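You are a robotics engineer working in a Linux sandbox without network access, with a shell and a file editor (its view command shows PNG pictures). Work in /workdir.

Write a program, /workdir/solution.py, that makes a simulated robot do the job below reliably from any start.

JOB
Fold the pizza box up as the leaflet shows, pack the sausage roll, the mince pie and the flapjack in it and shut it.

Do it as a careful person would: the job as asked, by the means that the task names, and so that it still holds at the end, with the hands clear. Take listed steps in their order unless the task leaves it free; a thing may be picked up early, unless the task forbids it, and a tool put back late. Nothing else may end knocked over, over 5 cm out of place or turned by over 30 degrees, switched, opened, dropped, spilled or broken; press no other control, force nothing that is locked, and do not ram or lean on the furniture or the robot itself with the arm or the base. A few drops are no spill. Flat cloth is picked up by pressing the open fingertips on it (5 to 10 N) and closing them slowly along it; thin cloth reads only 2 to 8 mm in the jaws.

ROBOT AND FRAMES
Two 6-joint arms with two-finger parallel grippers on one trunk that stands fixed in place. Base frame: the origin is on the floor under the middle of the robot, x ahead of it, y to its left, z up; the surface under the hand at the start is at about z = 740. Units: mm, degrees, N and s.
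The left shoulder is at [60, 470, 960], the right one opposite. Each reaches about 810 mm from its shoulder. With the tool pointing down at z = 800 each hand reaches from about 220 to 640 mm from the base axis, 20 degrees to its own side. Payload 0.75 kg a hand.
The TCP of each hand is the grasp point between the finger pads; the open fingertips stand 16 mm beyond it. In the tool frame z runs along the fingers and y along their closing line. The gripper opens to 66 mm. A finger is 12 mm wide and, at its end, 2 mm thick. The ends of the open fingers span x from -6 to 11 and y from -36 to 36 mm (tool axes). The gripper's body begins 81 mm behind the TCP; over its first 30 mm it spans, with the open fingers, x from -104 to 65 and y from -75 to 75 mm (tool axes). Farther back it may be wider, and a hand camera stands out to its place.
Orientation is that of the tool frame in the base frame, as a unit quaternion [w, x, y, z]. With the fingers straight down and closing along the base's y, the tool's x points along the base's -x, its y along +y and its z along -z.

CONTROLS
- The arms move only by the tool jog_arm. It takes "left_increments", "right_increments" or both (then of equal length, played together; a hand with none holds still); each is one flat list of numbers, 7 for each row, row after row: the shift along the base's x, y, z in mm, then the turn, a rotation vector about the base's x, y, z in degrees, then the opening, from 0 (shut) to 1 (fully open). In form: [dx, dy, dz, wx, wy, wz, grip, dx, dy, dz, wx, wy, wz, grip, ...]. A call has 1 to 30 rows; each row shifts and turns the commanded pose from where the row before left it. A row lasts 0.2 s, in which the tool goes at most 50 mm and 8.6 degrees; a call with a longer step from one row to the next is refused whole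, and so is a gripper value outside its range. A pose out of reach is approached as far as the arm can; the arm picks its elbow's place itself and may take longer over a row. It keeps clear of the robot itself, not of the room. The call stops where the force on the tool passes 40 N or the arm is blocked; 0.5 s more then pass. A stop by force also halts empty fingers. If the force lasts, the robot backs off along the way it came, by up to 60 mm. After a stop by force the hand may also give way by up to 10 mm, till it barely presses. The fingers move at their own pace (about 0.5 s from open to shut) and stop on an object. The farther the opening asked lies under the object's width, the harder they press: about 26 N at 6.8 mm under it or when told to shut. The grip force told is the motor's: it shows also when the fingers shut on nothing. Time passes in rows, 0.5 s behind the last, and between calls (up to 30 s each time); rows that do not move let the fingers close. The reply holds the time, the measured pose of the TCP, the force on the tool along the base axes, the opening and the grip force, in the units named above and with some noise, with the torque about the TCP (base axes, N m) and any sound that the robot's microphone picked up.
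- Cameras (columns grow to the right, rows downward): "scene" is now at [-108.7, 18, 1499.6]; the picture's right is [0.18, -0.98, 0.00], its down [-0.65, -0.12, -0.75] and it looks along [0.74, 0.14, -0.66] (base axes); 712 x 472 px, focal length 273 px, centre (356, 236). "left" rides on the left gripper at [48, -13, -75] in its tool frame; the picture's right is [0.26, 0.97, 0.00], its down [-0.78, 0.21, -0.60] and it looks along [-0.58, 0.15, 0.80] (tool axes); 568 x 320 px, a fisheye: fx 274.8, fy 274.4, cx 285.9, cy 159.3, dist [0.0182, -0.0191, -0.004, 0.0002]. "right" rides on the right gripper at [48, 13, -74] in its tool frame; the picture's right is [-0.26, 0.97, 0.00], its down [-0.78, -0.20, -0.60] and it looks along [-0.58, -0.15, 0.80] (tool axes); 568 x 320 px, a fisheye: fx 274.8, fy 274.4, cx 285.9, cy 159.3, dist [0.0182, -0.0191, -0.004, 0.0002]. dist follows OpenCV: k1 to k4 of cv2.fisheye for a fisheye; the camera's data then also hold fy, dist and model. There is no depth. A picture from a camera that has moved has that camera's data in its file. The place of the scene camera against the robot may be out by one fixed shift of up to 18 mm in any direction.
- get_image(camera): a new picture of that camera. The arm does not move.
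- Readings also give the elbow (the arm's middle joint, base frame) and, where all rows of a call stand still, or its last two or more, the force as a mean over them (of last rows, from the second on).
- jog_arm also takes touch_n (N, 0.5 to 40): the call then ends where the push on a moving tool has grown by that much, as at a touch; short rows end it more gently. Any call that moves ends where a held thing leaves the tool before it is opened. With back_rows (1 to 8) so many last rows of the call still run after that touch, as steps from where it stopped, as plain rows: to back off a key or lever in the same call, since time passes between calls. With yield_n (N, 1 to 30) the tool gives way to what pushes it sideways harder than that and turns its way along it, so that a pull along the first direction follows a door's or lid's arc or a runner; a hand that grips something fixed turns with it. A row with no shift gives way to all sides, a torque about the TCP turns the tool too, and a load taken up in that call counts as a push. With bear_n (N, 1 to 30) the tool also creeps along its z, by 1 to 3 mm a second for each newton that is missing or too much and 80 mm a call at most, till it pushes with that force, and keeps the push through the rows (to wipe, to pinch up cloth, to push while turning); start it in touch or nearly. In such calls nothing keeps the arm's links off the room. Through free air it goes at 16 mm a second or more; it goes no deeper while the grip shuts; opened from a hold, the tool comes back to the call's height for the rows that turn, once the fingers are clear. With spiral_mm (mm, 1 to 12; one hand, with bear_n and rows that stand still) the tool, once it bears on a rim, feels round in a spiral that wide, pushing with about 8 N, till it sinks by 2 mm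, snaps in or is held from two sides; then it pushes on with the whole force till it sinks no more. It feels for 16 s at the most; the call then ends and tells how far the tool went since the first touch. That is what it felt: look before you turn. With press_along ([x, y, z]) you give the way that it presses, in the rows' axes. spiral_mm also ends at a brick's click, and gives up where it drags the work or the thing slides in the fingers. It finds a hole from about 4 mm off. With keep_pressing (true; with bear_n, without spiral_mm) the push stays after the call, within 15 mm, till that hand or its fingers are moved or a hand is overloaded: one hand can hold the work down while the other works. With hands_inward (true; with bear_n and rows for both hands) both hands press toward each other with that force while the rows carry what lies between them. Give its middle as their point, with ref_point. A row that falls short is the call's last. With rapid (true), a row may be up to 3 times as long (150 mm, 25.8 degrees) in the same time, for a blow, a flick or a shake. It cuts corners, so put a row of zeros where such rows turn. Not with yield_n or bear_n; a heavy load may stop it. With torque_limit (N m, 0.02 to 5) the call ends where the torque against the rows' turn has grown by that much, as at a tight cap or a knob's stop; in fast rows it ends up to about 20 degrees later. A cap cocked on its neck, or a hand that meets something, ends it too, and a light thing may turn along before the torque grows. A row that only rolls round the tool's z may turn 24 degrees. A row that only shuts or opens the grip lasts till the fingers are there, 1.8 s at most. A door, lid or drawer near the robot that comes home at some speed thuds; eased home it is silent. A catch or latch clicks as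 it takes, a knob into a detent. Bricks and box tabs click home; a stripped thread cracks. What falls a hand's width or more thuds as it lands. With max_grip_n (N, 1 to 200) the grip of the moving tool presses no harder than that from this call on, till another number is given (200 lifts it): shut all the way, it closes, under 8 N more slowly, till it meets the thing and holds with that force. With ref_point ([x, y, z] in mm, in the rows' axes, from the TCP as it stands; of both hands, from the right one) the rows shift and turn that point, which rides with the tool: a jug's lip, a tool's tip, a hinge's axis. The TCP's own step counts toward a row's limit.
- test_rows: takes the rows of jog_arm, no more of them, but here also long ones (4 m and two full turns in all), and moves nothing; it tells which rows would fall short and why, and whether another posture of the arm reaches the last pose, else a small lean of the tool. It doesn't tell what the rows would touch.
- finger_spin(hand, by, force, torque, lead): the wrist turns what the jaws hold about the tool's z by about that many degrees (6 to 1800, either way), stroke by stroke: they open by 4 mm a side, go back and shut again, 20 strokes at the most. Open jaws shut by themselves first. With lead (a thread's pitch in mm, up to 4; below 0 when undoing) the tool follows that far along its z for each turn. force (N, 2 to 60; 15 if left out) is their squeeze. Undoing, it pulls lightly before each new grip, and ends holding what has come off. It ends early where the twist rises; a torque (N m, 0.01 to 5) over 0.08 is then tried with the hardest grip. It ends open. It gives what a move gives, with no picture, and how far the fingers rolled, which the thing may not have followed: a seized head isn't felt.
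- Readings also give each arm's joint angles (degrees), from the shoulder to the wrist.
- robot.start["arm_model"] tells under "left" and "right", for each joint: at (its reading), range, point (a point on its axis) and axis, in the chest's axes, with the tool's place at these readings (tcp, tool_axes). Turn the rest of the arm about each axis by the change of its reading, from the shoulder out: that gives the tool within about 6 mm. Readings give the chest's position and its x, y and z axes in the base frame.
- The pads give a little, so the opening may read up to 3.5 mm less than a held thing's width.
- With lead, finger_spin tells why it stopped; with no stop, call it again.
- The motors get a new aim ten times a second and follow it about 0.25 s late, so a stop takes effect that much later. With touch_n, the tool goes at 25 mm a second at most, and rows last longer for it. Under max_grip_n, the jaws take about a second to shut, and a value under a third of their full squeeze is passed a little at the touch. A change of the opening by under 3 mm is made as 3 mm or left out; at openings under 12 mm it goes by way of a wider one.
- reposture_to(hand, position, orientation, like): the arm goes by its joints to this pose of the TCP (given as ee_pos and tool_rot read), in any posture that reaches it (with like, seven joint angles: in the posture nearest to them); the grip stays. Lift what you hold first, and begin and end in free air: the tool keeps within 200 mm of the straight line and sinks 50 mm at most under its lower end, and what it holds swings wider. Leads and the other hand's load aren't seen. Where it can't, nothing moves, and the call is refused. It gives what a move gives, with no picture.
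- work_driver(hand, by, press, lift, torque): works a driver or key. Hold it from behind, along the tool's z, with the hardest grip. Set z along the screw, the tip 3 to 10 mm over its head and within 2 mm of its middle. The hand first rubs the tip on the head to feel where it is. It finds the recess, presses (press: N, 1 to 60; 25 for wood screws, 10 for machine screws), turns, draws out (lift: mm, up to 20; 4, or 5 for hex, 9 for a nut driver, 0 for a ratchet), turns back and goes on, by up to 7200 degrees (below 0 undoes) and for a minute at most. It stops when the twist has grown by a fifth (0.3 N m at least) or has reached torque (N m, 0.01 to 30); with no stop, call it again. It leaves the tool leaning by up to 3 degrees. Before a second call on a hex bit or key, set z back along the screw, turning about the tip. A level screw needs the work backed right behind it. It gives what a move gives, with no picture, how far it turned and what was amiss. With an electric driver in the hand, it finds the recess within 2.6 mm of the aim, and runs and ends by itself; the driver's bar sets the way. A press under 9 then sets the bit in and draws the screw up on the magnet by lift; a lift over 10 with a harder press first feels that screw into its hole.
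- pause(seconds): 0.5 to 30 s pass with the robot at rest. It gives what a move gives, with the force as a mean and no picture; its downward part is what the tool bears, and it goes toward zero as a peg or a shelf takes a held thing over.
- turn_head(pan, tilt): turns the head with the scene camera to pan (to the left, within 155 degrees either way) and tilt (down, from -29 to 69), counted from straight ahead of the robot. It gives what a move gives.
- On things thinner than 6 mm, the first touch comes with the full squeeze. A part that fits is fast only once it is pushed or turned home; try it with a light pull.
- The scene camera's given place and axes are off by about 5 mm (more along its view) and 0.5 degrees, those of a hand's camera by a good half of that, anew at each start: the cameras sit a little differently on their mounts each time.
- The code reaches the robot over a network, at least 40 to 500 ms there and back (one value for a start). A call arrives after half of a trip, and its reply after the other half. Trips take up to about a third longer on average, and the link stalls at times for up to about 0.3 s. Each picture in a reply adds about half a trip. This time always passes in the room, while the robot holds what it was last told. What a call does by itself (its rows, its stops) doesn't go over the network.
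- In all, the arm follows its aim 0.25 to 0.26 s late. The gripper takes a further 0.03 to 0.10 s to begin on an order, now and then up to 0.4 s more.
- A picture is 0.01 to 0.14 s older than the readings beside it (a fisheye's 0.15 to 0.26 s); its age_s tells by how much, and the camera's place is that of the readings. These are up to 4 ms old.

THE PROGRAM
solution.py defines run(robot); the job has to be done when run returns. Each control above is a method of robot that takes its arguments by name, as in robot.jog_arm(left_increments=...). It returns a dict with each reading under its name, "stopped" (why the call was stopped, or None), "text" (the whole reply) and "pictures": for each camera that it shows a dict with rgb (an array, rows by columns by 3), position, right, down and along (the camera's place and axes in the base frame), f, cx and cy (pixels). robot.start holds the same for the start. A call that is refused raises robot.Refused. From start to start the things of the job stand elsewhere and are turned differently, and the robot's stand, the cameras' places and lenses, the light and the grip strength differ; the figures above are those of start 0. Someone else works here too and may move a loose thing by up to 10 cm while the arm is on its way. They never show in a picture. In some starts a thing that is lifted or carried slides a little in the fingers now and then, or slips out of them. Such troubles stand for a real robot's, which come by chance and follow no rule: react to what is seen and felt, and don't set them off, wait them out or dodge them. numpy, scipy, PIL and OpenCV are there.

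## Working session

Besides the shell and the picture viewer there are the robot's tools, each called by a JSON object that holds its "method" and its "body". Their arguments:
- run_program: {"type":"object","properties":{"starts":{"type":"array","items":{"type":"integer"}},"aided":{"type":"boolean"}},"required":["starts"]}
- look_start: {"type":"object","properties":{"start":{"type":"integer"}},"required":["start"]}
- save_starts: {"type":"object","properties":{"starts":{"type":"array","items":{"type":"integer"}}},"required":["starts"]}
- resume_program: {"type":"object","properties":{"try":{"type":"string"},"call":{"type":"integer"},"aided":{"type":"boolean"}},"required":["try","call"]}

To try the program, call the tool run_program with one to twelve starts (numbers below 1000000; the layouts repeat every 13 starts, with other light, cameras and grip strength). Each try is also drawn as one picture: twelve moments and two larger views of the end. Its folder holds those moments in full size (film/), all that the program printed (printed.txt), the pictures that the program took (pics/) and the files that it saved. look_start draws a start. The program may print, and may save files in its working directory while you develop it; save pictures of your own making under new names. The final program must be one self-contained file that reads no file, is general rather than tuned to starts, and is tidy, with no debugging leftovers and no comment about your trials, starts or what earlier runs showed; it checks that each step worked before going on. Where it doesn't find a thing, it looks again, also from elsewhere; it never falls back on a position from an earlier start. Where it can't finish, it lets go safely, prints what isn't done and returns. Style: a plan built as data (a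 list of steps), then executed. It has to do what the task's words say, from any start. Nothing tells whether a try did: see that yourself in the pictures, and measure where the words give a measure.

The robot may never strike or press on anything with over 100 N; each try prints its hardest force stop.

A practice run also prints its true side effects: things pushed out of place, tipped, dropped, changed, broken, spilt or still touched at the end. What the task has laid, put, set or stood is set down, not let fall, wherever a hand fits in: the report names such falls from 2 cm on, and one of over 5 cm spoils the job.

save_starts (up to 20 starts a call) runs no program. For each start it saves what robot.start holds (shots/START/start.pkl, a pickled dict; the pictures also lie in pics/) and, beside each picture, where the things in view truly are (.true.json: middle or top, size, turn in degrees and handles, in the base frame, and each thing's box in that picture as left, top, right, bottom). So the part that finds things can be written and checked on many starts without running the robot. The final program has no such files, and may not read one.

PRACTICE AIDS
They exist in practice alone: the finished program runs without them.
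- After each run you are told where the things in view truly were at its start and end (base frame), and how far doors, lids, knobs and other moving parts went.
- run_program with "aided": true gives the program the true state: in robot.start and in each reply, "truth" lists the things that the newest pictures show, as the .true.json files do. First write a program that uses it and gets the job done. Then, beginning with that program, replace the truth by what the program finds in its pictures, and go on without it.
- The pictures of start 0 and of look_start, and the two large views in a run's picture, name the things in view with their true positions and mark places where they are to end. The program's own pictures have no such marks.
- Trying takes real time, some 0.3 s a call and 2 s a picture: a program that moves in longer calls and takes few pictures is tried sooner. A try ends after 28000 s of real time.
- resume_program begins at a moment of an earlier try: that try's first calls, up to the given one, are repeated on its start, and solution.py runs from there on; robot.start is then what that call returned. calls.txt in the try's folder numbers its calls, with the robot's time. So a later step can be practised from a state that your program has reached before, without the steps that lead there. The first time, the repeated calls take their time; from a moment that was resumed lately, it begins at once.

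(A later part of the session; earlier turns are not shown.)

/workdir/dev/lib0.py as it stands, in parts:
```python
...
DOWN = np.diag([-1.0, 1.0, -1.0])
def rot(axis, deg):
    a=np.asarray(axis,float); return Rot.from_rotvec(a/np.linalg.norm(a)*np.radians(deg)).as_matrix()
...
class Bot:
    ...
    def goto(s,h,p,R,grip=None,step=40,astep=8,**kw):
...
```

{"method": "run_program", "body": {"starts": [0], "aided": true}}

```text
start 0: the program ran to its end; ended at 14 s after 11 calls; force stops 0; side effects: none; picture: runs/002_start0/film.png
truly, at the start (base frame, mm): pizza box middle [434.0, -53.0, 742.0], turned 168.0 degrees; sausage roll middle [470.0, 212.0, 759.0], turned -8.0 degrees; pizza box inside top [434.0, -55.0, 743.0], turned 168.0 degrees; mince pie middle [487.0, 295.0, 759.0], turned -12.0 degrees; flapjack middle [505.0, 378.0, 757.0], turned -17.0 degrees; slate board middle [487.0, 295.0, 744.0], turned -12.0 degrees; pizza box right side middle [332.0, -31.0, 742.0], turned to -0.0 degrees (shut 90.0, open 0.0); pizza box right back ear middle [310.0, -137.0, 742.0], turned to -0.0 degrees (shut 90.0, open 0.0); pizza box back wall middle [411.0, -160.0, 742.0], turned to -0.0 degrees (shut 90.0, open 0.0); pizza box right front ear middle [356.0, 78.0, 742.0], turned to -0.0 degrees (shut 90.0, open 0.0); pizza box right lid wing middle [296.0, -244.0, 741.0], turned to 0.0 degrees (shut 90.0, open 0.0); pizza box front wall middle [458.0, 54.0, 742.0], turned to -0.0 degrees (shut 90.0, open 0.0); pizza box inner wall middle [469.0, 104.0, 742.0], turned to 0.0 degrees (shut 90.0, open 0.0); pizza box lid middle [389.0, -261.0, 741.0], turned to 0.0 degrees (shut 90.0, open 0.0); pizza box left side middle [536.0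, -75.0, 742.0], turned to -0.0 degrees (shut 90.0, open 0.0); pizza box left back ear middle [513.0, -181.0, 742.0], turned to -0.0 degrees (shut 90.0, open 0.0)
truly, at the end (base frame, mm): pizza box middle [434.0, -53.0, 742.0], turned 168.0 degrees; sausage roll middle [470.0, 212.0, 759.0], turned -8.0 degrees; pizza box inside top [434.0, -55.0, 743.0], turned 168.0 degrees; mince pie middle [487.0, 295.0, 759.0], turned -12.0 degrees; flapjack middle [505.0, 378.0, 757.0], turned -17.0 degrees; slate board middle [487.0, 295.0, 744.0], turned -12.0 degrees; pizza box inner wall middle [469.0, 104.0, 742.0], turned to 0.0 degrees (shut 90.0, open 0.0); pizza box right front ear middle [356.0, 78.0, 742.0], turned to -0.0 degrees (shut 90.0, open 0.0); pizza box wall top middle [463.0, 79.0, 742.0], turned to 0.0 degrees (shut 90.0, open 0.0); pizza box lid flap middle [368.0, -359.0, 741.0], turned to -0.0 degrees (shut 90.0, open 0.0); pizza box front wall middle [458.0, 54.0, 742.0], turned to -0.0 degrees (shut 90.0, open 0.0); pizza box left front ear middle [560.0, 34.0, 742.0], turned to -0.0 degrees (shut 90.0, open 0.0); pizza box leaflet middle [706.0, -475.0, 873.0], turned -86.0 degrees; pizza box right side middle [332.0, -31.0, 742.0], turned to -0.0 degrees (shut 90.0, open 0.0); pizza box lid middle [389.0, -261.0, 741.0], turned to 0.0 degrees (shut 90.0, open 0.0); pizza box left lid wing middle [480.0, -284.0, 741.0], turned to 0.0 degrees (shut 90.0, open 0.0)
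truly, parts that move: pizza box right side turns from 90 (shut) to 0 (open) degrees: -0 at the start, -0 to -0 on the way, -0 at the end; pizza box right back ear turns from 90 (shut) to 0 (open) degrees: -0 at the start, -0 to -0 on the way, -0 at the end; pizza box back wall turns from 90 (shut) to 0 (open) degrees: -0 at the start, -0 to -0 on the way, -0 at the end; pizza box right front ear turns from 90 (shut) to 0 (open) degrees: -0 at the start, -0 to -0 on the way, -0 at the end; pizza box right lid wing turns from 90 (shut) to 0 (open) degrees: 0 at the start, 0 to 0 on the way, 0 at the end; pizza box front wall turns from 90 (shut) to 0 (open) degrees: -0 at the start, -0 to -0 on the way, -0 at the end; pizza box inner wall turns from 90 (shut) to 0 (open) degrees: 0 at the start, 0 to 0 on the way, 0 at the end; pizza box lid turns from 90 (shut) to 0 (open) degrees: 0 at the start, 0 to 0 on the way, 0 at the end
right cmd [ 450. -440. 1000.] err [-1.1  1.1  0.8] [0.6 1.1 0.5] F [9.0, 0.7, 1.7] pics []
t: 2.8
left_ee_pos: [390.3, 284.9, 1006.9]
left_tool_rot: [-0.005, 0.003, 1.0, 0.005]
left_force: [1.5, -0.9, 0.7]
left_ft_torque: [0.0, 0.11, -0.01]
left_width: 65.9
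left_grasp_force: 0.1
left_joint angles: [29.3, 5.0, 0.0, 94.1, -0.2, 81.8, 29.1]
left_elbow: [134.0, 427.8, 1253.9]
right_ee_pos: [448.9, -438.9, 1000.8]
right_tool_rot: [0.164, -0.003, 0.986, 0.006]
right_force: [9.0, 0.7, 1.7]
right_ft_torque: [-0.13, 0.23, -0.03]
right_width: 65.9
right_grasp_force: 0.0
right_joint angles: [5.0, -4.7, 0.0, 109.0, -1.0, 56.9, 5.1]
right_elbow: [95.2, -466.9, 1264.0]
right joints allow a turn about the tool's z of: [170.0, -180.0]
chest position: [0.1, -0.2, 960.0]
chest axes: [[1.0, 0.0, 0.0], [0.0, 1.0, 0.0], [0.0, 0.0, 1.0]]
head pan, tilt: [10.4, 41.6]
dict_keys(['stopped', 'text', 't', 'left_ee_pos', 'left_tool_rot', 'left_force', 'left_ft_torque', 'left_width', 'left_grasp_force', 'left_joint angles', 'left_elbow', 'right_ee_pos', 'right_tool_rot', 'right_force', 'right_ft_torque', 'right_width', 'right_grasp_force', 'right_joint angles', 'right_elbow', "right joints allow a turn about the tool's z of", 'chest position', 'chest axes', 'head pan, tilt', 'truth', 'pictures'])
taken
right cmd [ 540. -440.  960.] err [-6.4  3.1  1.9] [0.8 1.  0.6] F [-7.1, -1.0, -0.4] pics []
right cmd [ 560. -340.  950.] err [-6.1  0.   0.5] [0.7 0.2 0.5] F [-7.6, -2.5, -1.8] pics []
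right cmd [ 570. -520.  950.] err [-5.8  0.1 -6.2] [0.9 0.8 0.2] F [-5.4, 0.7, -3.5] pics []
right cmd [ 350. -600. 1000.] err [3.4 0.9 2.1] [ 1.3  0.  -0.2] F [7.5, -3.7, 0.0] pics []
t: 13.7
left_ee_pos: [390.1, 284.7, 1006.8]
left_tool_rot: [-0.005, 0.003, 1.0, 0.004]
left_force: [1.3, -0.9, 0.1]
left_ft_torque: [0.05, -0.09, -0.02]
left_width: 65.9
left_grasp_force: 0.0
left_joint angles: [29.4, 4.9, 0.0, 94.1, -0.2, 81.7, 29.1]
left_elbow: [134.0, 427.8, 1253.9]
right_ee_pos: [352.4, -599.1, 1002.0]
right_tool_rot: [-0.001, 0.002, 1.0, 0.011]
right_force: [6.1, -2.0, -1.5]
right_ft_torque: [-0.07, -0.28, -0.07]
right_width: 65.9
right_grasp_force: 0.0
right_joint angles: [-24.5, -5.9, 0.0, 107.9, 1.1, 78.6, -24.6]
right_elbow: [85.8, -482.1, 1264.9]
chest position: [0.1, -0.2, 960.0]
chest axes: [[1.0, 0.0, 0.0], [0.0, 1.0, 0.0], [0.0, 0.0, 1.0]]
head pan, tilt: [-24.9, 38.0]
```

```bash
cd /workdir; ls -R runs/002_start0; cat runs/002_start0/calls.txt; python3 -c "
from PIL import Image
import glob
fs=sorted(glob.glob('runs/002_start0/pics/*right.png'))
print(fs)
ims=[Image.open(f).rotate(180).resize((1136,640),Image.LANCZOS) for f in fs[-3:]]
m=Image.new('RGB',(1136,1920))
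for i,im in enumerate(ims): m.paste(im,(0,640*i))
m.save('pics/leaf.png')
"
```

```text
runs/002_start0:
calls.txt
film
film.png
pics
printed.txt
solution.py

runs/002_start0/film:
00_0s.png
01_0s.png
02_5s.png
03_5s.png
04_5s.png
05_12s.png
06_12s.png
07_14s.png
08_14s.png
09_14s.png
10_14s.png
11_14s.png

runs/002_start0/pics:
000_left.json
000_left.png
000_right.json
000_right.png
000_scene.json
000_scene.png
002_right.json
002_right.png
004_right.json
004_right.png
007_right.json
007_right.png
009_right.json
009_right.png
013_scene.json
013_scene.png
1 2.8 s jog_arm
2 3.2 s get_image
3 4.8 s jog_arm
4 5.2 s get_image
5 6.8 s jog_arm
6 7.2 s get_image
7 9.3 s jog_arm
8 9.6 s get_image
9 11.9 s jog_arm
10 13.7 s turn_head
11 14.0 s get_image
['runs/002_start0/pics/000_right.png', 'runs/002_start0/pics/002_right.png', 'runs/002_start0/pics/004_right.png', 'runs/002_start0/pics/007_right.png', 'runs/002_start0/pics/009_right.png']
```

View /workdir/pics/leaf.png

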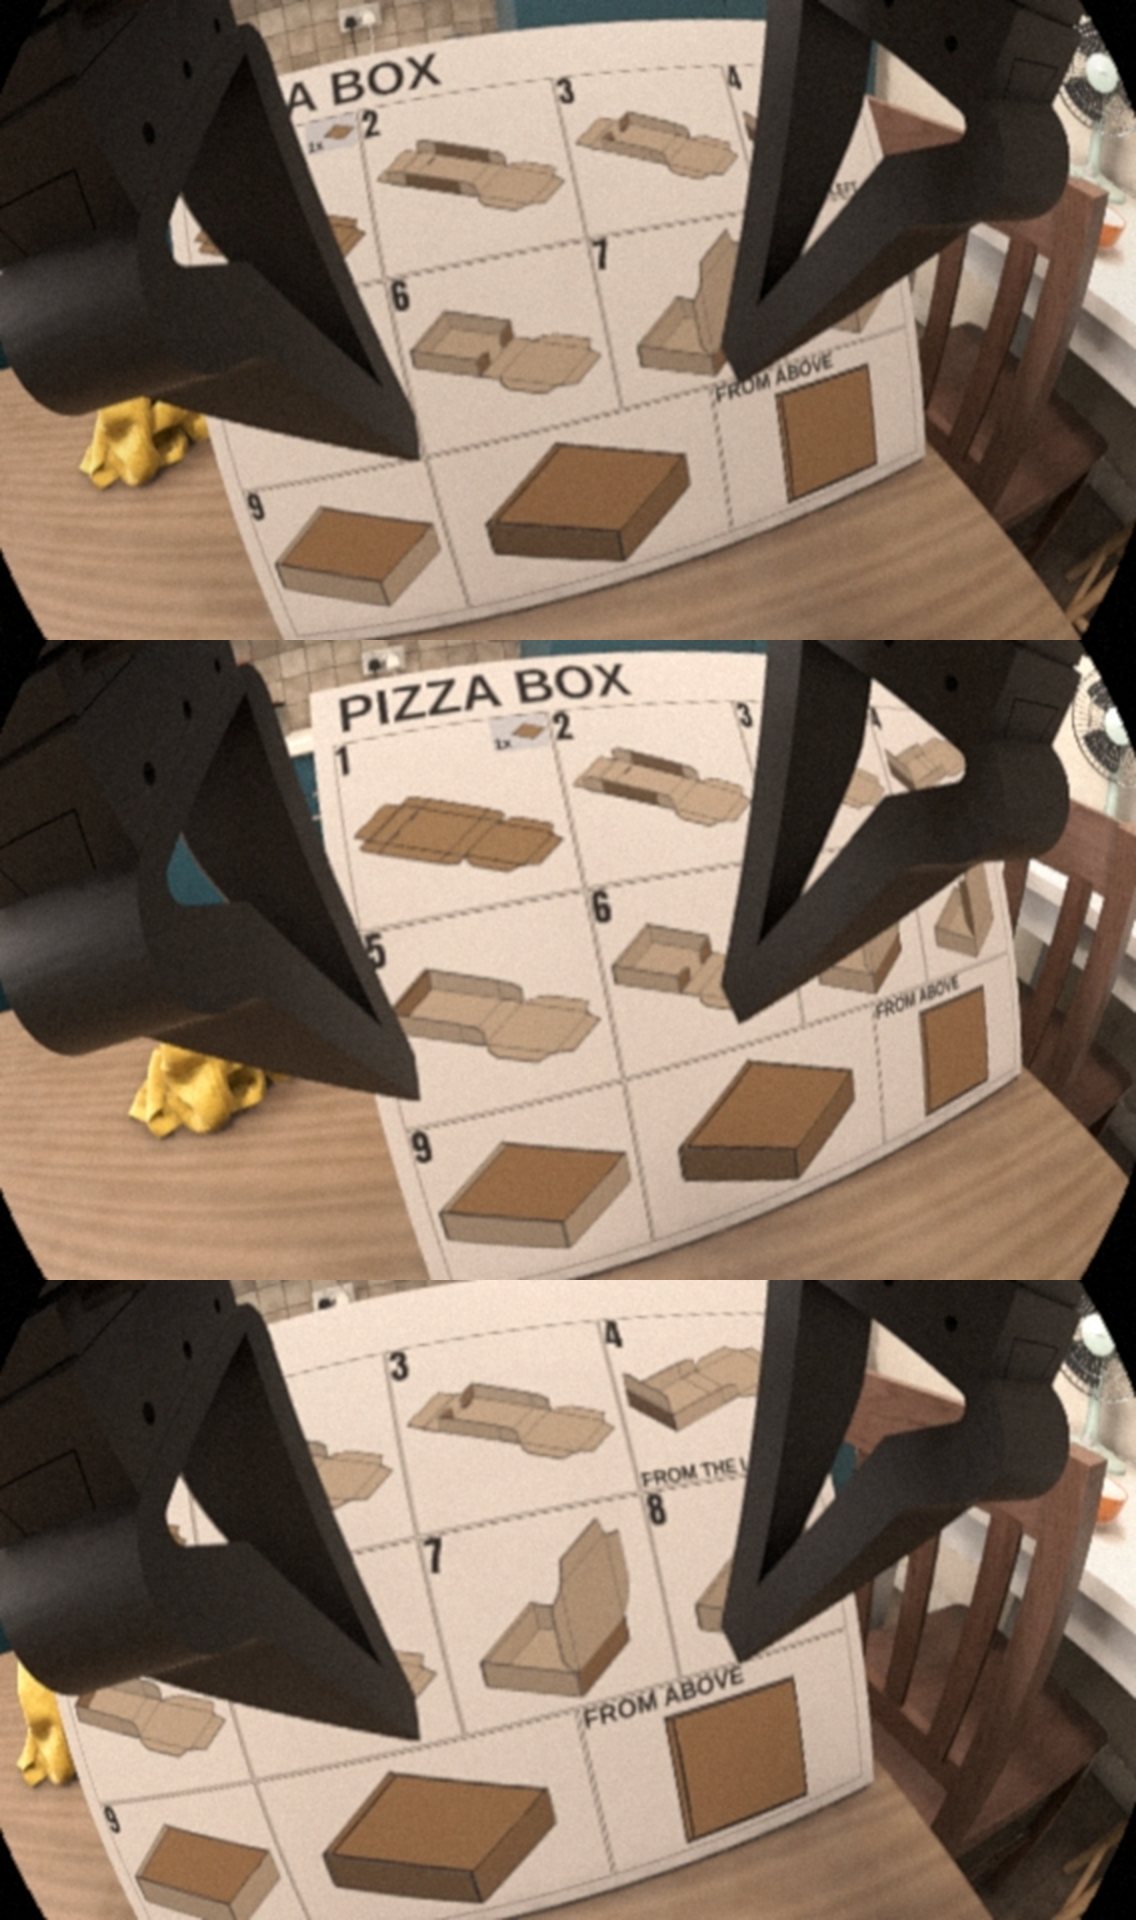

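View /workdir/runs/002_start0/film.png

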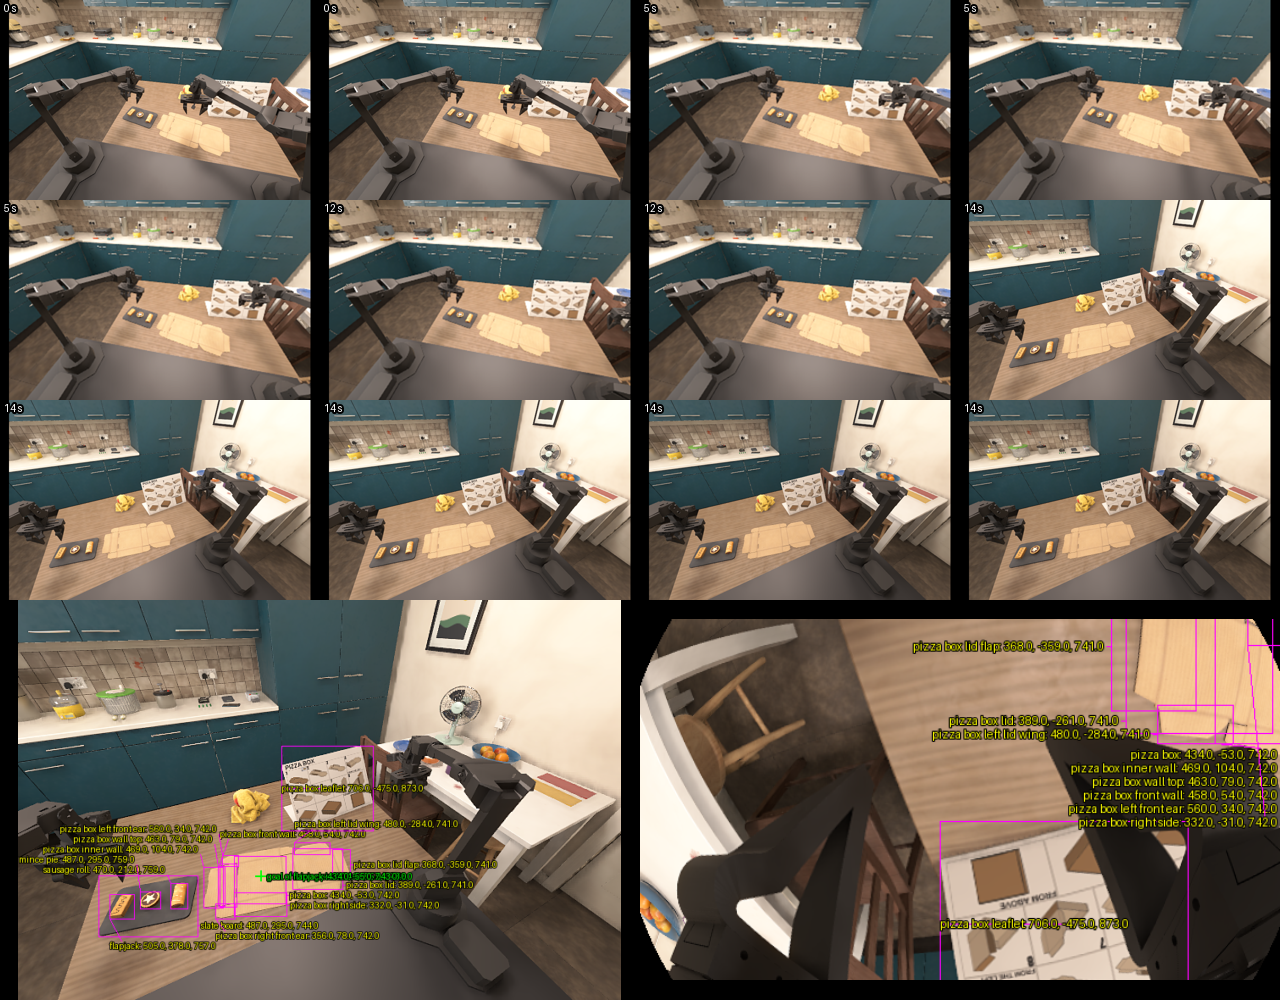

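```bash
cd /workdir; cat dev/lib0.py > solution.py; cat >> solution.py <<'E'
def run(robot):
    b=Bot(robot)
    R=rot([0,0,1],12)@rot([0,1,0],-20)@DOWN
    b.goto('right',[500,-440,1000],R)
    c=np.array([706,-475,873.]); n=np.array([-.83,-.06,.56]); up=np.array([.56,.04,.83]); rt=np.array([.07,-1,0])
    out={}
    for name,u,v in [('2',-45,95),('3',45,95),('4',140,95),('8',140,0),('7',45,0),('6',-45,0),('5',-140,0),('1',-140,95),('9',-140,-85),('10',0,-85)]:
        cam=c+rt*u+up*(v+15)+n*135
        b.goto('right',cam-R@np.array([48,13,-74]),R)
        out[name]=robot.get_image(camera='right')['pictures']['right']
    b.goto('right',[450,-440,1000],DOWN)
    R=rot([0,1,0],30)@DOWN
    for i,p in enumerate([(400,-350,880),(420,-250,880),(440,-150,880),(460,-50,880),(480,50,880)]):
        b.goto('right',np.array(p)+[-60,0,0],R)
        out['b%d'%i]=robot.get_image(camera='right')['pictures']['right']
    pickle.dump(out,open('out.pkl','wb'))
E
```

```text
(no output)
```

{"method": "run_program", "body": {"starts": [0], "aided": true}}

```text
start 0: the program ran to its end; ended at 36 s after 32 calls; force stops 0; side effects: none; picture: runs/003_start0/film.png
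truly, at the start (base frame, mm): pizza box middle [434.0, -53.0, 742.0], turned 168.0 degrees; sausage roll middle [470.0, 212.0, 759.0], turned -8.0 degrees; pizza box inside top [434.0, -55.0, 743.0], turned 168.0 degrees; mince pie middle [487.0, 295.0, 759.0], turned -12.0 degrees; flapjack middle [505.0, 378.0, 757.0], turned -17.0 degrees; slate board middle [487.0, 295.0, 744.0], turned -12.0 degrees; pizza box right side middle [332.0, -31.0, 742.0], turned to -0.0 degrees (shut 90.0, open 0.0); pizza box right back ear middle [310.0, -137.0, 742.0], turned to -0.0 degrees (shut 90.0, open 0.0); pizza box back wall middle [411.0, -160.0, 742.0], turned to -0.0 degrees (shut 90.0, open 0.0); pizza box right front ear middle [356.0, 78.0, 742.0], turned to -0.0 degrees (shut 90.0, open 0.0); pizza box right lid wing middle [296.0, -244.0, 741.0], turned to 0.0 degrees (shut 90.0, open 0.0); pizza box front wall middle [458.0, 54.0, 742.0], turned to -0.0 degrees (shut 90.0, open 0.0); pizza box inner wall middle [469.0, 104.0, 742.0], turned to 0.0 degrees (shut 90.0, open 0.0); pizza box lid middle [389.0, -261.0, 741.0], turned to 0.0 degrees (shut 90.0, open 0.0); pizza box left side middle [536.0, -75.0, 742.0], turned to -0.0 degrees (shut 90.0, open 0.0); pizza box left back ear middle [513.0, -181.0, 742.0], turned to -0.0 degrees (shut 90.0, open 0.0)
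truly, at the end (base frame, mm): pizza box middle [434.0, -53.0, 742.0], turned 168.0 degrees; sausage roll middle [470.0, 212.0, 759.0], turned -8.0 degrees; pizza box inside top [434.0, -55.0, 743.0], turned 168.0 degrees; mince pie middle [487.0, 295.0, 759.0], turned -12.0 degrees; flapjack middle [505.0, 378.0, 757.0], turned -17.0 degrees; pizza box right side middle [332.0, -31.0, 742.0], turned to -0.0 degrees (shut 90.0, open 0.0); pizza box right front ear middle [356.0, 78.0, 742.0], turned to -0.0 degrees (shut 90.0, open 0.0); pizza box front wall middle [458.0, 54.0, 742.0], turned to -0.0 degrees (shut 90.0, open 0.0); pizza box right back ear middle [310.0, -137.0, 742.0], turned to -0.0 degrees (shut 90.0, open 0.0); pizza box wall top middle [463.0, 79.0, 742.0], turned to 0.0 degrees (shut 90.0, open 0.0); pizza box inner wall middle [469.0, 104.0, 742.0], turned to 0.0 degrees (shut 90.0, open 0.0); pizza box back wall middle [411.0, -160.0, 742.0], turned to -0.0 degrees (shut 90.0, open 0.0); pizza box left side middle [536.0, -75.0, 742.0], turned to -0.0 degrees (shut 90.0, open 0.0); slate board middle [487.0, 295.0, 744.0], turned -12.0 degrees; pizza box left front ear middle [560.0, 34.0, 742.0], turned to -0.0 degrees (shut 90.0, open 0.0); pizza box right lid wing middle [296.0, -244.0, 741.0], turned to 0.0 degrees (shut 90.0, open 0.0)
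truly, parts that move: pizza box right side turns from 90 (shut) to 0 (open) degrees: -0 at the start, -0 to -0 on the way, -0 at the end; pizza box right back ear turns from 90 (shut) to 0 (open) degrees: -0 at the start, -0 to -0 on the way, -0 at the end; pizza box back wall turns from 90 (shut) to 0 (open) degrees: -0 at the start, -0 to -0 on the way, -0 at the end; pizza box right front ear turns from 90 (shut) to 0 (open) degrees: -0 at the start, -0 to -0 on the way, -0 at the end; pizza box right lid wing turns from 90 (shut) to 0 (open) degrees: 0 at the start, 0 to 0 on the way, 0 at the end; pizza box front wall turns from 90 (shut) to 0 (open) degrees: -0 at the start, -0 to -0 on the way, -0 at the end; pizza box inner wall turns from 90 (shut) to 0 (open) degrees: 0 at the start, 0 to 0 on the way, 0 at the end; pizza box lid turns from 90 (shut) to 0 (open) degrees: 0 at the start, 0 to 0 on the way, 0 at the end
right cmd [ 500. -440. 1000.] err [-5.7  0.3  3.1] [0.9 1.  0.2] F [-7.0, -0.8, -0.9] pics []
right cmd [ 724.  -431.8  986.8] err [-33.    0.5   2.3] [1.2 0.2 0.5] F [-8.6, 0.4, -0.8] pics []
right cmd [ 730.3 -521.8  986.8] err [-42.8  35.9 -26. ] [ 1.3  4.  -0.3] F [-3.3, 0.5, -4.5] pics []
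right cmd [ 736.9 -616.8  986.8] err [-44.6 123.6 -12.3] [1.1 1.1 0.2] F [2.0, 0.4, -3.2] pics []
right cmd [ 683.7 -620.6  907.9] err [-47.7 126.5 -13.4] [1.2 2.1 0.4] F [15.4, 0.2, -1.0] pics []
right cmd [ 677.1 -525.6  907.9] err [-49.2 125.2 -14.2] [1.  1.8 0.7] F [11.8, 0.9, -2.5] pics []
right cmd [ 670.8 -435.6  907.9] err [-48.5 125.7   0.8] [1.  0.4 0.7] F [-12.2, -4.2, -1.1] pics []
right cmd [ 664.1 -340.6  907.9] err [-46.9 124.4  -0.6] [0.7 0.4 0.7] F [-12.0, -6.0, -2.0] pics []
right cmd [ 717.3 -336.8  986.8] err [-64.5 121.5 -33.2] [ 0.8 -0.1  0.3] F [-8.6, -4.3, -0.9] pics []
right cmd [ 616.5 -344.   837.4] err [-72.3 119.8 -46.8] [-0.4  2.   0.2] F [11.0, 5.4, -5.9] pics []
right cmd [ 626.3 -484.   837.4] err [-72.8 120.1 -41.7] [0.5 1.5 0.1] F [10.6, 3.1, -4.5] pics []
right cmd [ 450. -440. 1000.] err [-70.3 124.  -38.6] [0.  0.6 0.3] F [2.0, -0.1, -3.6] pics []
right cmd [ 340. -350.  880.] err [-63.1 123.  -25.8] [ 0.5 -1.3 -0.5] F [-0.4, -0.8, 1.3] pics []
right cmd [ 360. -250.  880.] err [-67.8 121.1 -28.1] [ 0.1 -0.6 -0.5] F [-6.7, -5.5, 0.4] pics []
right cmd [ 380. -150.  880.] err [-68.6 121.3 -29.6] [-0.1 -0.6 -0.4] F [-7.6, -10.7, 0.9] pics []
right cmd [400. -50. 880.] err [-76.2  68.9  -2.9] [ 2.4 -2.5 -0.7] F [-16.4, -22.0, 9.0] pics []
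right cmd [420.  50. 880.] err [-94.8 -29.6  14.5] [ 3.9 -3.5 -0.6] F [-19.9, -26.7, 14.9] pics []
```

```bash
cd /workdir; ls runs/003_start0 . ; python3 -c "
from PIL import Image
import pickle
o=pickle.load(open('runs/003_start0/out.pkl','rb'))
ks=['2','3','4','8','7','6']
m=Image.new('RGB',(1704,1440))
for i,k in enumerate(ks): m.paste(Image.fromarray(o[k]['rgb']).rotate(180).resize((852,480),Image.LANCZOS),((i%2)*852,480*(i//2)))
m.save('pics/leaf2.png')
ks=['b0','b1','b2','b3','b4','1']
m=Image.new('RGB',(1704,1440))
for i,k in enumerate(ks): m.paste(Image.fromarray(o[k]['rgb']).rotate(180).resize((852,480),Image.LANCZOS),((i%2)*852,480*(i//2)))
m.save('pics/blank2.png')
"
```

```text
.:
dev
pics
runs
shots
solution.py
start0

runs/003_start0:
calls.txt
film
film.png
out.pkl
pics
printed.txt
solution.py
```

View /workdir/pics/leaf2.png

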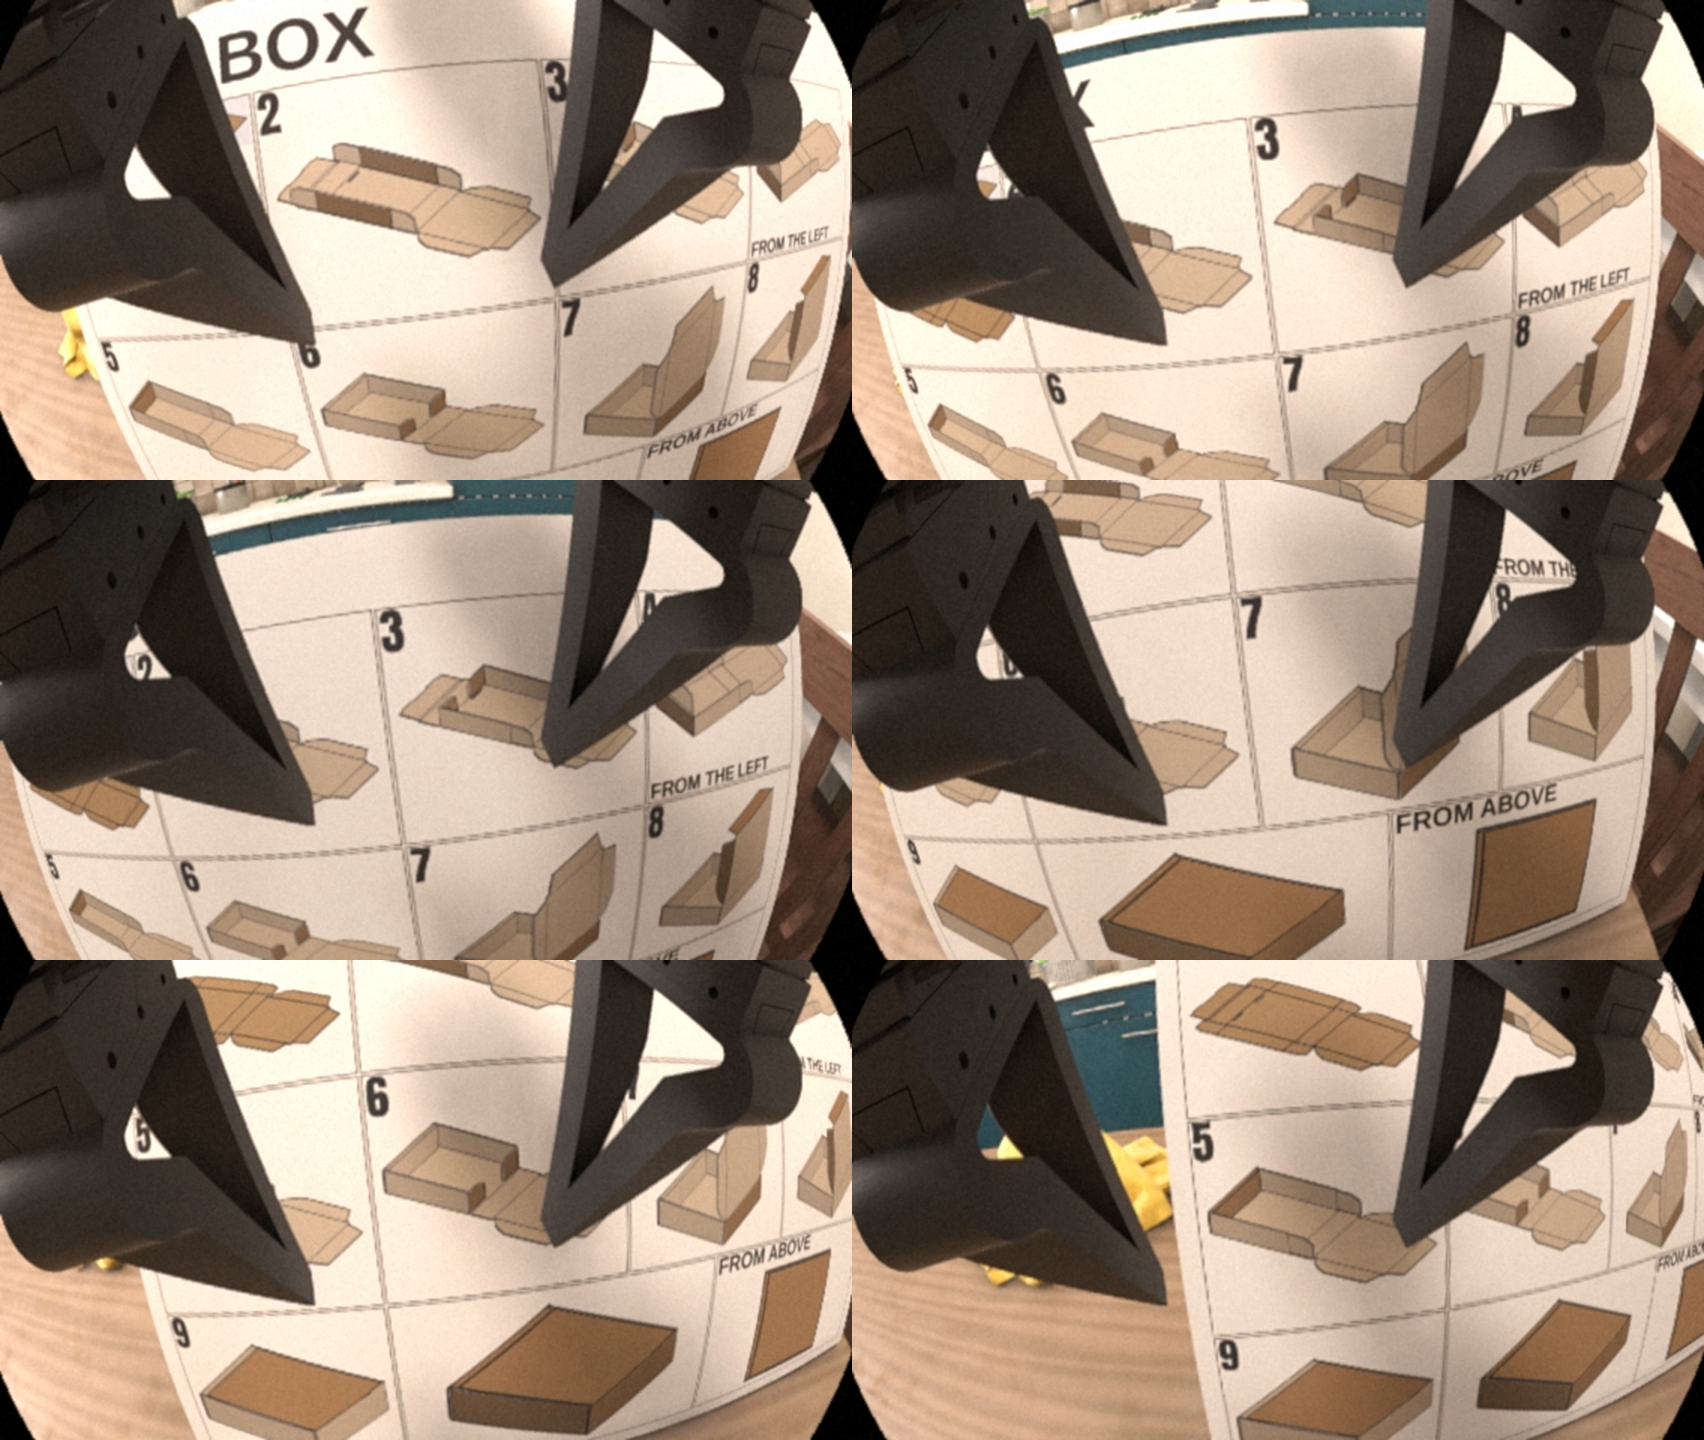

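View /workdir/pics/blank2.png

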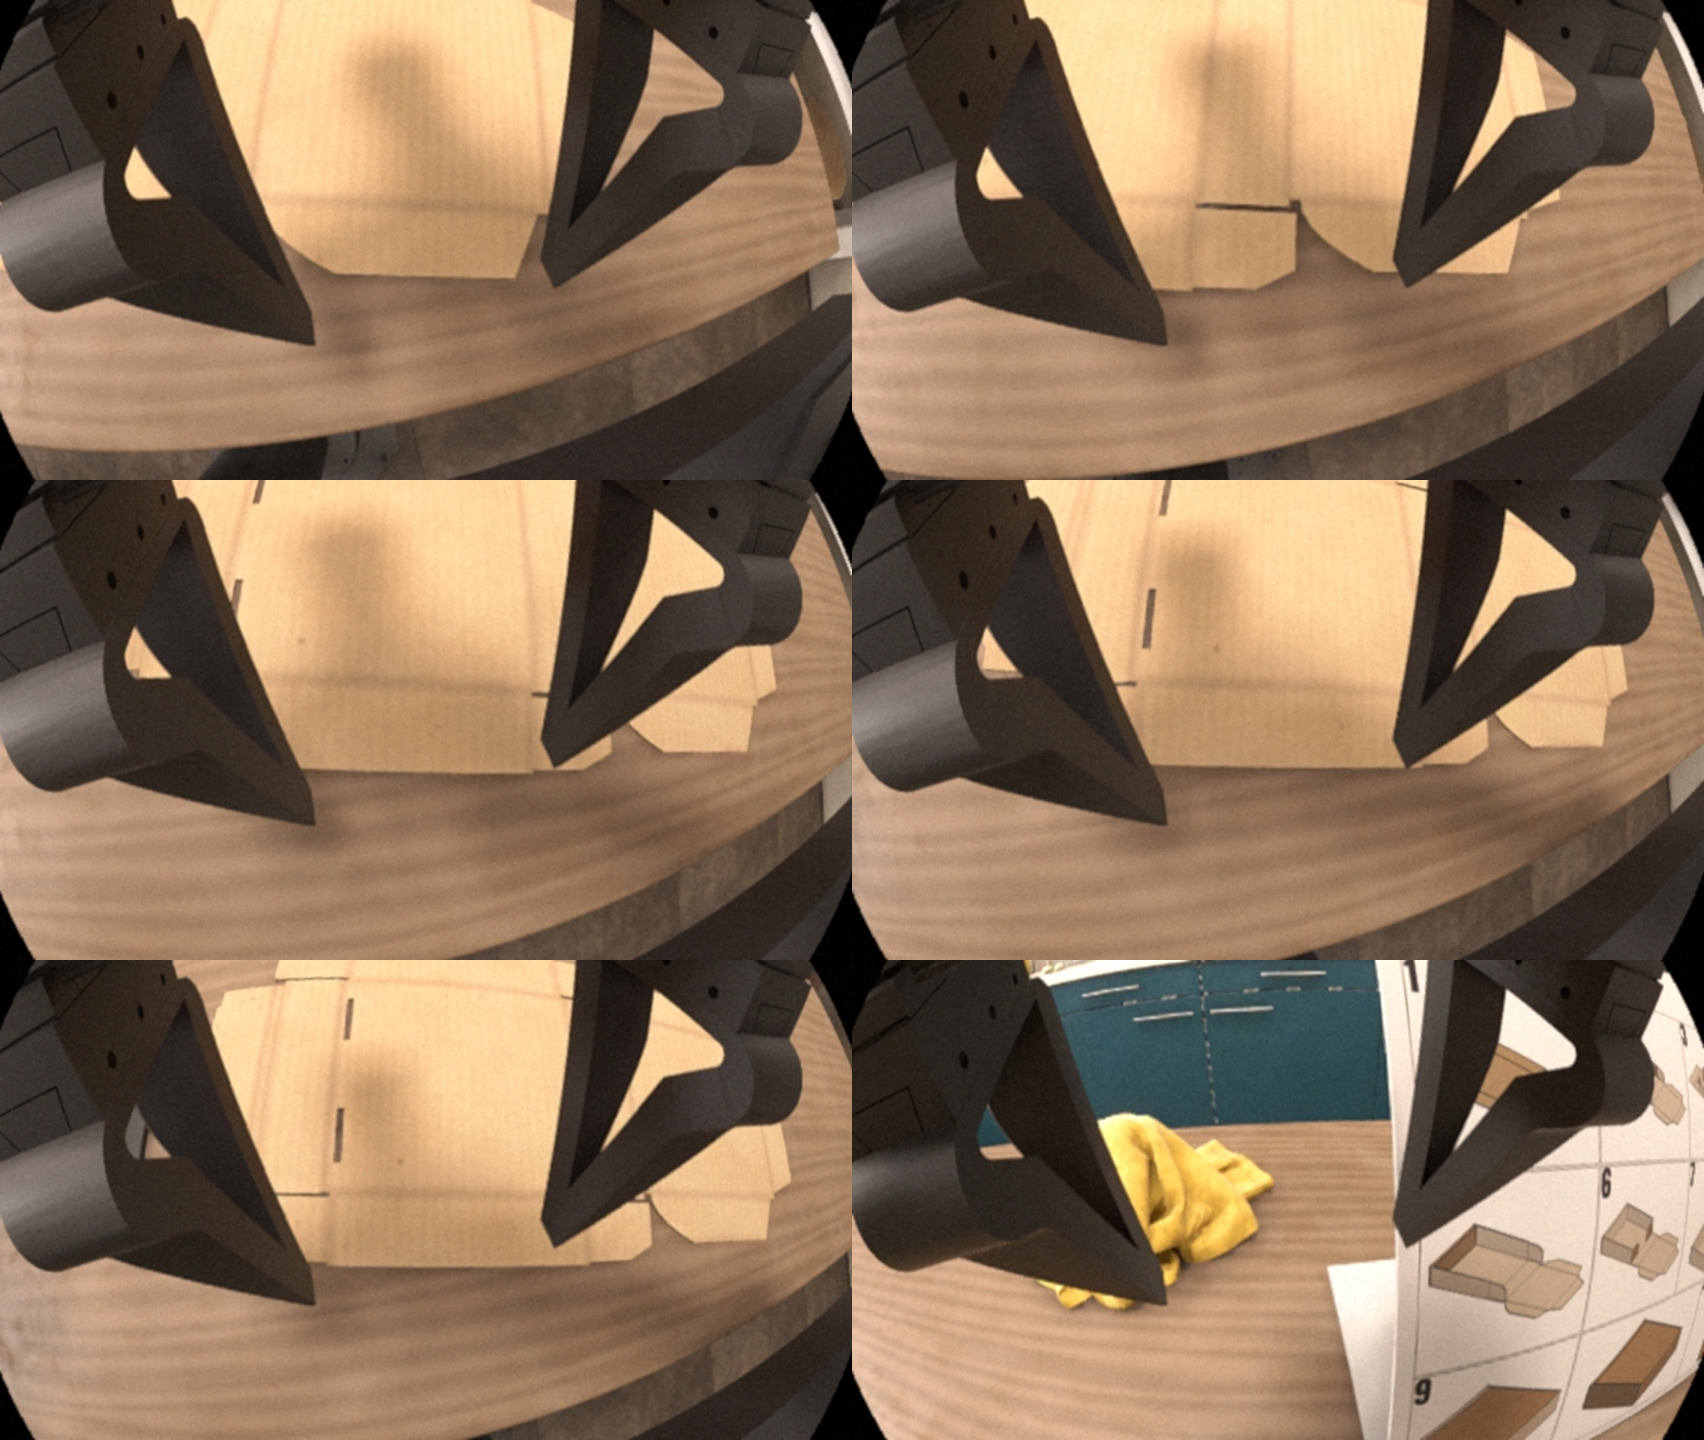

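```bash
cd /workdir; cat > dev/geo_truth.py <<'E'
import json,numpy as np,collections
acc=collections.defaultdict(list)
for i in range(13):
    t={}
    for c in ['scene','left','right']:
        for th in json.load(open(f'shots/{i}/pics/000_{c}.true.json'))['things']: t[th['name']]=th
    b=t['pizza box']; c=np.array(b['centre'])
    # yaw refined from pivots
    y=np.radians(b['yaw']-180)
    num=0;den=0
    for n,th in t.items():
        if 'pivot' in th and 'ear' not in n and 'wing' not in n:
            d=(np.array(th['centre'])-c)[:2]; a=np.arctan2(d[1],d[0])-y; a=(a+np.pi/4)%(np.pi/2)-np.pi/4
            num+=a*(d@d);den+=d@d
    y+=num/den
    R=np.array([[np.cos(y),np.sin(y),0],[-np.sin(y),np.cos(y),0],[0,0,1]])
    for n,th in t.items():
        if n.startswith('pizza'):
            for k in ('centre','pivot','top'):
                if k in th: acc[n,k].append(R@(np.array(th[k])-c))
            if 'handles' in th: acc[n,'handle'].append(R@(np.array(th['handles'][0])-c))
            if 'leaflet' in n: print(i,th)
for k in sorted(acc): print(k,len(acc[k]),np.mean(acc[k],0).round(1))
E
python3 dev/geo_truth.py
```

```text
('pizza box', 'centre') 13 [0. 0. 0.]
('pizza box back wall', 'centre') 13 [   0.  -109.1    0. ]
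('pizza box back wall', 'pivot') 13 [  0.1 -86.6   0. ]
('pizza box front wall', 'centre') 13 [  0.  109.3   0. ]
('pizza box front wall', 'pivot') 13 [ 0.1 86.6  0. ]
('pizza box inner wall', 'centre') 13 [  0.2 160.6   0. ]
('pizza box inner wall', 'handle') 13 [1.000e-01 1.747e+02 0.000e+00]
('pizza box inner wall', 'pivot') 13 [ -0.  138.3   0. ]
('pizza box inside', 'top') 13 [ 0.  -1.7  1. ]
('pizza box left back ear', 'centre') 5 [ 104.1 -108.4    0. ]
('pizza box left back ear', 'handle') 5 [  95.  -127.6    0. ]
('pizza box left back ear', 'pivot') 5 [105.1 -83.3   0. ]
('pizza box left front ear', 'centre') 10 [104.1 111.7   0. ]
('pizza box left front ear', 'handle') 10 [ 95.  134.1   0. ]
('pizza box left front ear', 'pivot') 10 [105.   83.1   0. ]
('pizza box left side', 'centre') 11 [1.041e+02 1.000e-01 0.000e+00]
('pizza box left side', 'pivot') 11 [81.4  0.1  0. ]
('pizza box lid', 'centre') 5 [ 2.000e-01 -2.133e+02 -1.000e+00]
('pizza box lid', 'pivot') 5 [  -0.  -131.7   -1. ]
('pizza box right back ear', 'centre') 13 [-103.9 -108.7    0. ]
('pizza box right back ear', 'handle') 13 [ -99.7 -127.6    0. ]
('pizza box right back ear', 'pivot') 13 [-104.7  -83.2    0. ]
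('pizza box right front ear', 'centre') 13 [-104.   111.8    0. ]
('pizza box right front ear', 'handle') 13 [-99.7 134.    0. ]
('pizza box right front ear', 'pivot') 13 [-104.6   83.2    0. ]
('pizza box right lid wing', 'centre') 10 [ -94.5 -216.2   -1. ]
('pizza box right lid wing', 'handle') 10 [-106.1 -226.4   -1. ]
('pizza box right lid wing', 'pivot') 10 [ -77.  -213.5   -1. ]
('pizza box right side', 'centre') 13 [-1.043e+02 -1.000e-01  0.000e+00]
('pizza box right side', 'pivot') 13 [-81.3   0.    0. ]
('pizza box wall top', 'centre') 12 [ -0.  135.1   0. ]
('pizza box wall top', 'pivot') 12 [  0.2 131.7   0. ]
```

```bash
cd /workdir; cat > /tmp/k.py <<'E'
import pickle,numpy as np
from scipy.spatial.transform import Rotation as Rot
np.set_printoptions(precision=2,suppress=True,linewidth=150)
for i in (0,5):
  s=pickle.load(open(f'shots/{i}/start.pkl','rb'))
  for h in ('left','right'):
    m=s['arm_model'][h]
    P=np.array(m['point']);A=np.array(m['axis']);tcp=np.array(m['tcp']);T=np.array(m['tool_axes']).T
    # undo to zero
    for j in range(6,-1,-1):
        if j==2: continue
        R=Rot.from_rotvec(-A[j]/np.linalg.norm(A[j])*np.radians(m['at'][j])).as_matrix()
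        tcp=P[j]+R@(tcp-P[j]);T=R@T
        for k in range(j+1,7): P[k]=P[j]+R@(P[k]-P[j]);A[k]=R@A[k]
    print(h);print(np.c_[P,A]);print(tcp);print(T)
    p=s['pictures'][h]
    q=s[h+'_tool_rot'];R=Rot.from_quat([*q[1:],q[0]]).as_matrix()
    print('cam',R.T@(p['position']-s[h+'_ee_pos']),R.T@p['right'],R.T@p['down'],R.T@p['along'])
E
python3 /tmp/k.py | head -48
```

```text
left
[[ 60.   470.   -48.     0.     0.    -1.  ]
 [ 60.   470.     0.    -0.     1.     0.  ]
 [ 60.   470.     0.     0.     0.     0.  ]
 [119.63 469.99 299.98  -0.     1.     0.  ]
 [119.6  469.98 499.95   0.     0.    -1.  ]
 [119.6  470.02 599.92   0.     1.     0.  ]
 [119.59 469.96 704.63   0.     0.    -1.  ]]
[119.52 469.99 799.64]
[[ 1.  0. -0.]
 [-0.  1. -0.]
 [ 0.  0.  1.]]
cam [ 48.15 -12.79 -74.53] [0.26 0.97 0.  ] [-0.78  0.21 -0.6 ] [-0.58  0.15  0.8 ]
right
[[  60.   -470.    -48.1     0.      0.      1.  ]
 [  60.   -470.      0.      0.      1.      0.  ]
 [  60.   -470.      0.      0.      0.      0.  ]
 [ 119.56 -470.03  300.04    0.      1.      0.  ]
 [ 119.6  -469.96  500.04    0.      0.      1.  ]
 [ 119.63 -470.    600.03    0.      1.     -0.  ]
 [ 119.66 -469.96  704.74    0.      0.      1.  ]]
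[ 119.52 -469.89  799.75]
[[ 1. -0. -0.]
 [ 0.  1.  0.]
 [ 0. -0.  1.]]
cam [ 47.09  14.09 -74.91] [-0.26  0.97  0.  ] [-0.78 -0.2  -0.6 ] [-0.58 -0.15  0.8 ]
left
[[ 60.   470.   -48.1    0.     0.    -1.  ]
 [ 60.   470.    -0.     0.     1.     0.  ]
 [ 60.   470.    -0.     0.     0.     0.  ]
 [119.58 470.05 300.02   0.     1.     0.  ]
 [119.64 470.02 500.06  -0.     0.    -1.  ]
 [119.62 470.05 600.05   0.     1.     0.  ]
 [119.63 470.04 704.76  -0.    -0.    -1.  ]]
[119.57 469.97 799.77]
[[ 1.  0. -0.]
 [-0.  1.  0.]
 [ 0. -0.  1.]]
cam [ 48.2  -13.1  -74.98] [0.26 0.97 0.  ] [-0.77  0.21 -0.6 ] [-0.58  0.15  0.8 ]
right
[[  60.   -470.    -48.      0.      0.      1.  ]
 [  60.   -470.      0.      0.      1.      0.  ]
 [  60.   -470.      0.      0.      0.      0.  ]
 [ 119.54 -470.01  299.96    0.      1.      0.  ]
 [ 119.52 -469.99  499.99   -0.      0.      1.  ]
 [ 119.46 -470.05  600.01    0.      1.     -0.  ]
 [ 119.46 -470.06  704.83   -0.      0.      1.  ]]
[ 119.43 -470.03  799.74]
```

```bash
cd /workdir; cat > dev/dv.py <<'E'
import json,pickle,numpy as np,cv2
from PIL import Image
from scipy.spatial.transform import Rotation as Rot
np.set_printoptions(precision=2,suppress=True,linewidth=160)
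def project(p,X):
    d=X-p['position']; x=d@p['right'];y=d@p['down'];z=d@p['along']
    if p.get('model')=='fisheye':
        r=np.hypot(x,y)+1e-9; th=np.arctan2(r,z);k=p['dist'];t2=th*th
        s=th*(1+t2*(k[0]+t2*(k[1]+t2*(k[2]+t2*k[3]))))/r
        return np.stack([p['cx']+p['f']*x*s,p['cy']+p['fy']*y*s],-1)
    return np.stack([p['cx']+p['f']*x/z,p['cy']+p['f']*y/z],-1)
def truth(i):
    t={}
    for c in ['scene','left','right']:
        for th in json.load(open(f'/workdir/shots/{i}/pics/000_{c}.true.json'))['things']: t[th['name']]=th
    return t
def boxpose(t):
    b=t['pizza box']; c=np.array(b['centre']);y=np.radians(b['yaw']-180);num=0;den=0
    for n,th in t.items():
        if 'pivot' in th and 'ear' not in n and 'wing' not in n:
            d=(np.array(th['pivot'])-c)[:2]; a=np.arctan2(d[1],d[0])-y; a=(a+np.pi/4)%(np.pi/2)-np.pi/4
            num+=a*(d@d);den+=d@d
    return c,y+num/den
def rectify(p,c,y,ur=(-150,150),vr=(-350,200),s=2,z=743):
    v,u=np.meshgrid(np.arange(vr[1],vr[0],-1/s),np.arange(ur[1],ur[0],-1/s))
    X=np.stack([c[0]+u*np.cos(y)-v*np.sin(y),c[1]+u*np.sin(y)+v*np.cos(y),0*u+z],-1)
    q=project(p,X).astype(np.float32)
    return cv2.remap(p['rgb'],q[...,0],q[...,1],cv2.INTER_CUBIC)
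E
cat > /tmp/r.py <<'E'
import sys;sys.path.insert(0,'/workdir/dev')
from dv import *
ims=[]
for i in (2,4,8,11):
    s=pickle.load(open(f'shots/{i}/start.pkl','rb'));c,y=boxpose(truth(i))
    ims.append(rectify(s['pictures']['scene'],c,y,s=1.5))
o=pickle.load(open('runs/003_start0/out.pkl','rb'));c,y=boxpose(truth(0))
for k in ('b1','b4'): ims.append(rectify(o[k],c,y,s=1.5))
Image.fromarray(np.vstack([np.hstack(ims[i:i+2]) for i in (0,2,4)])).save('pics/rect.png')
E
python3 /tmp/r.py
```

```text
(no output)
```

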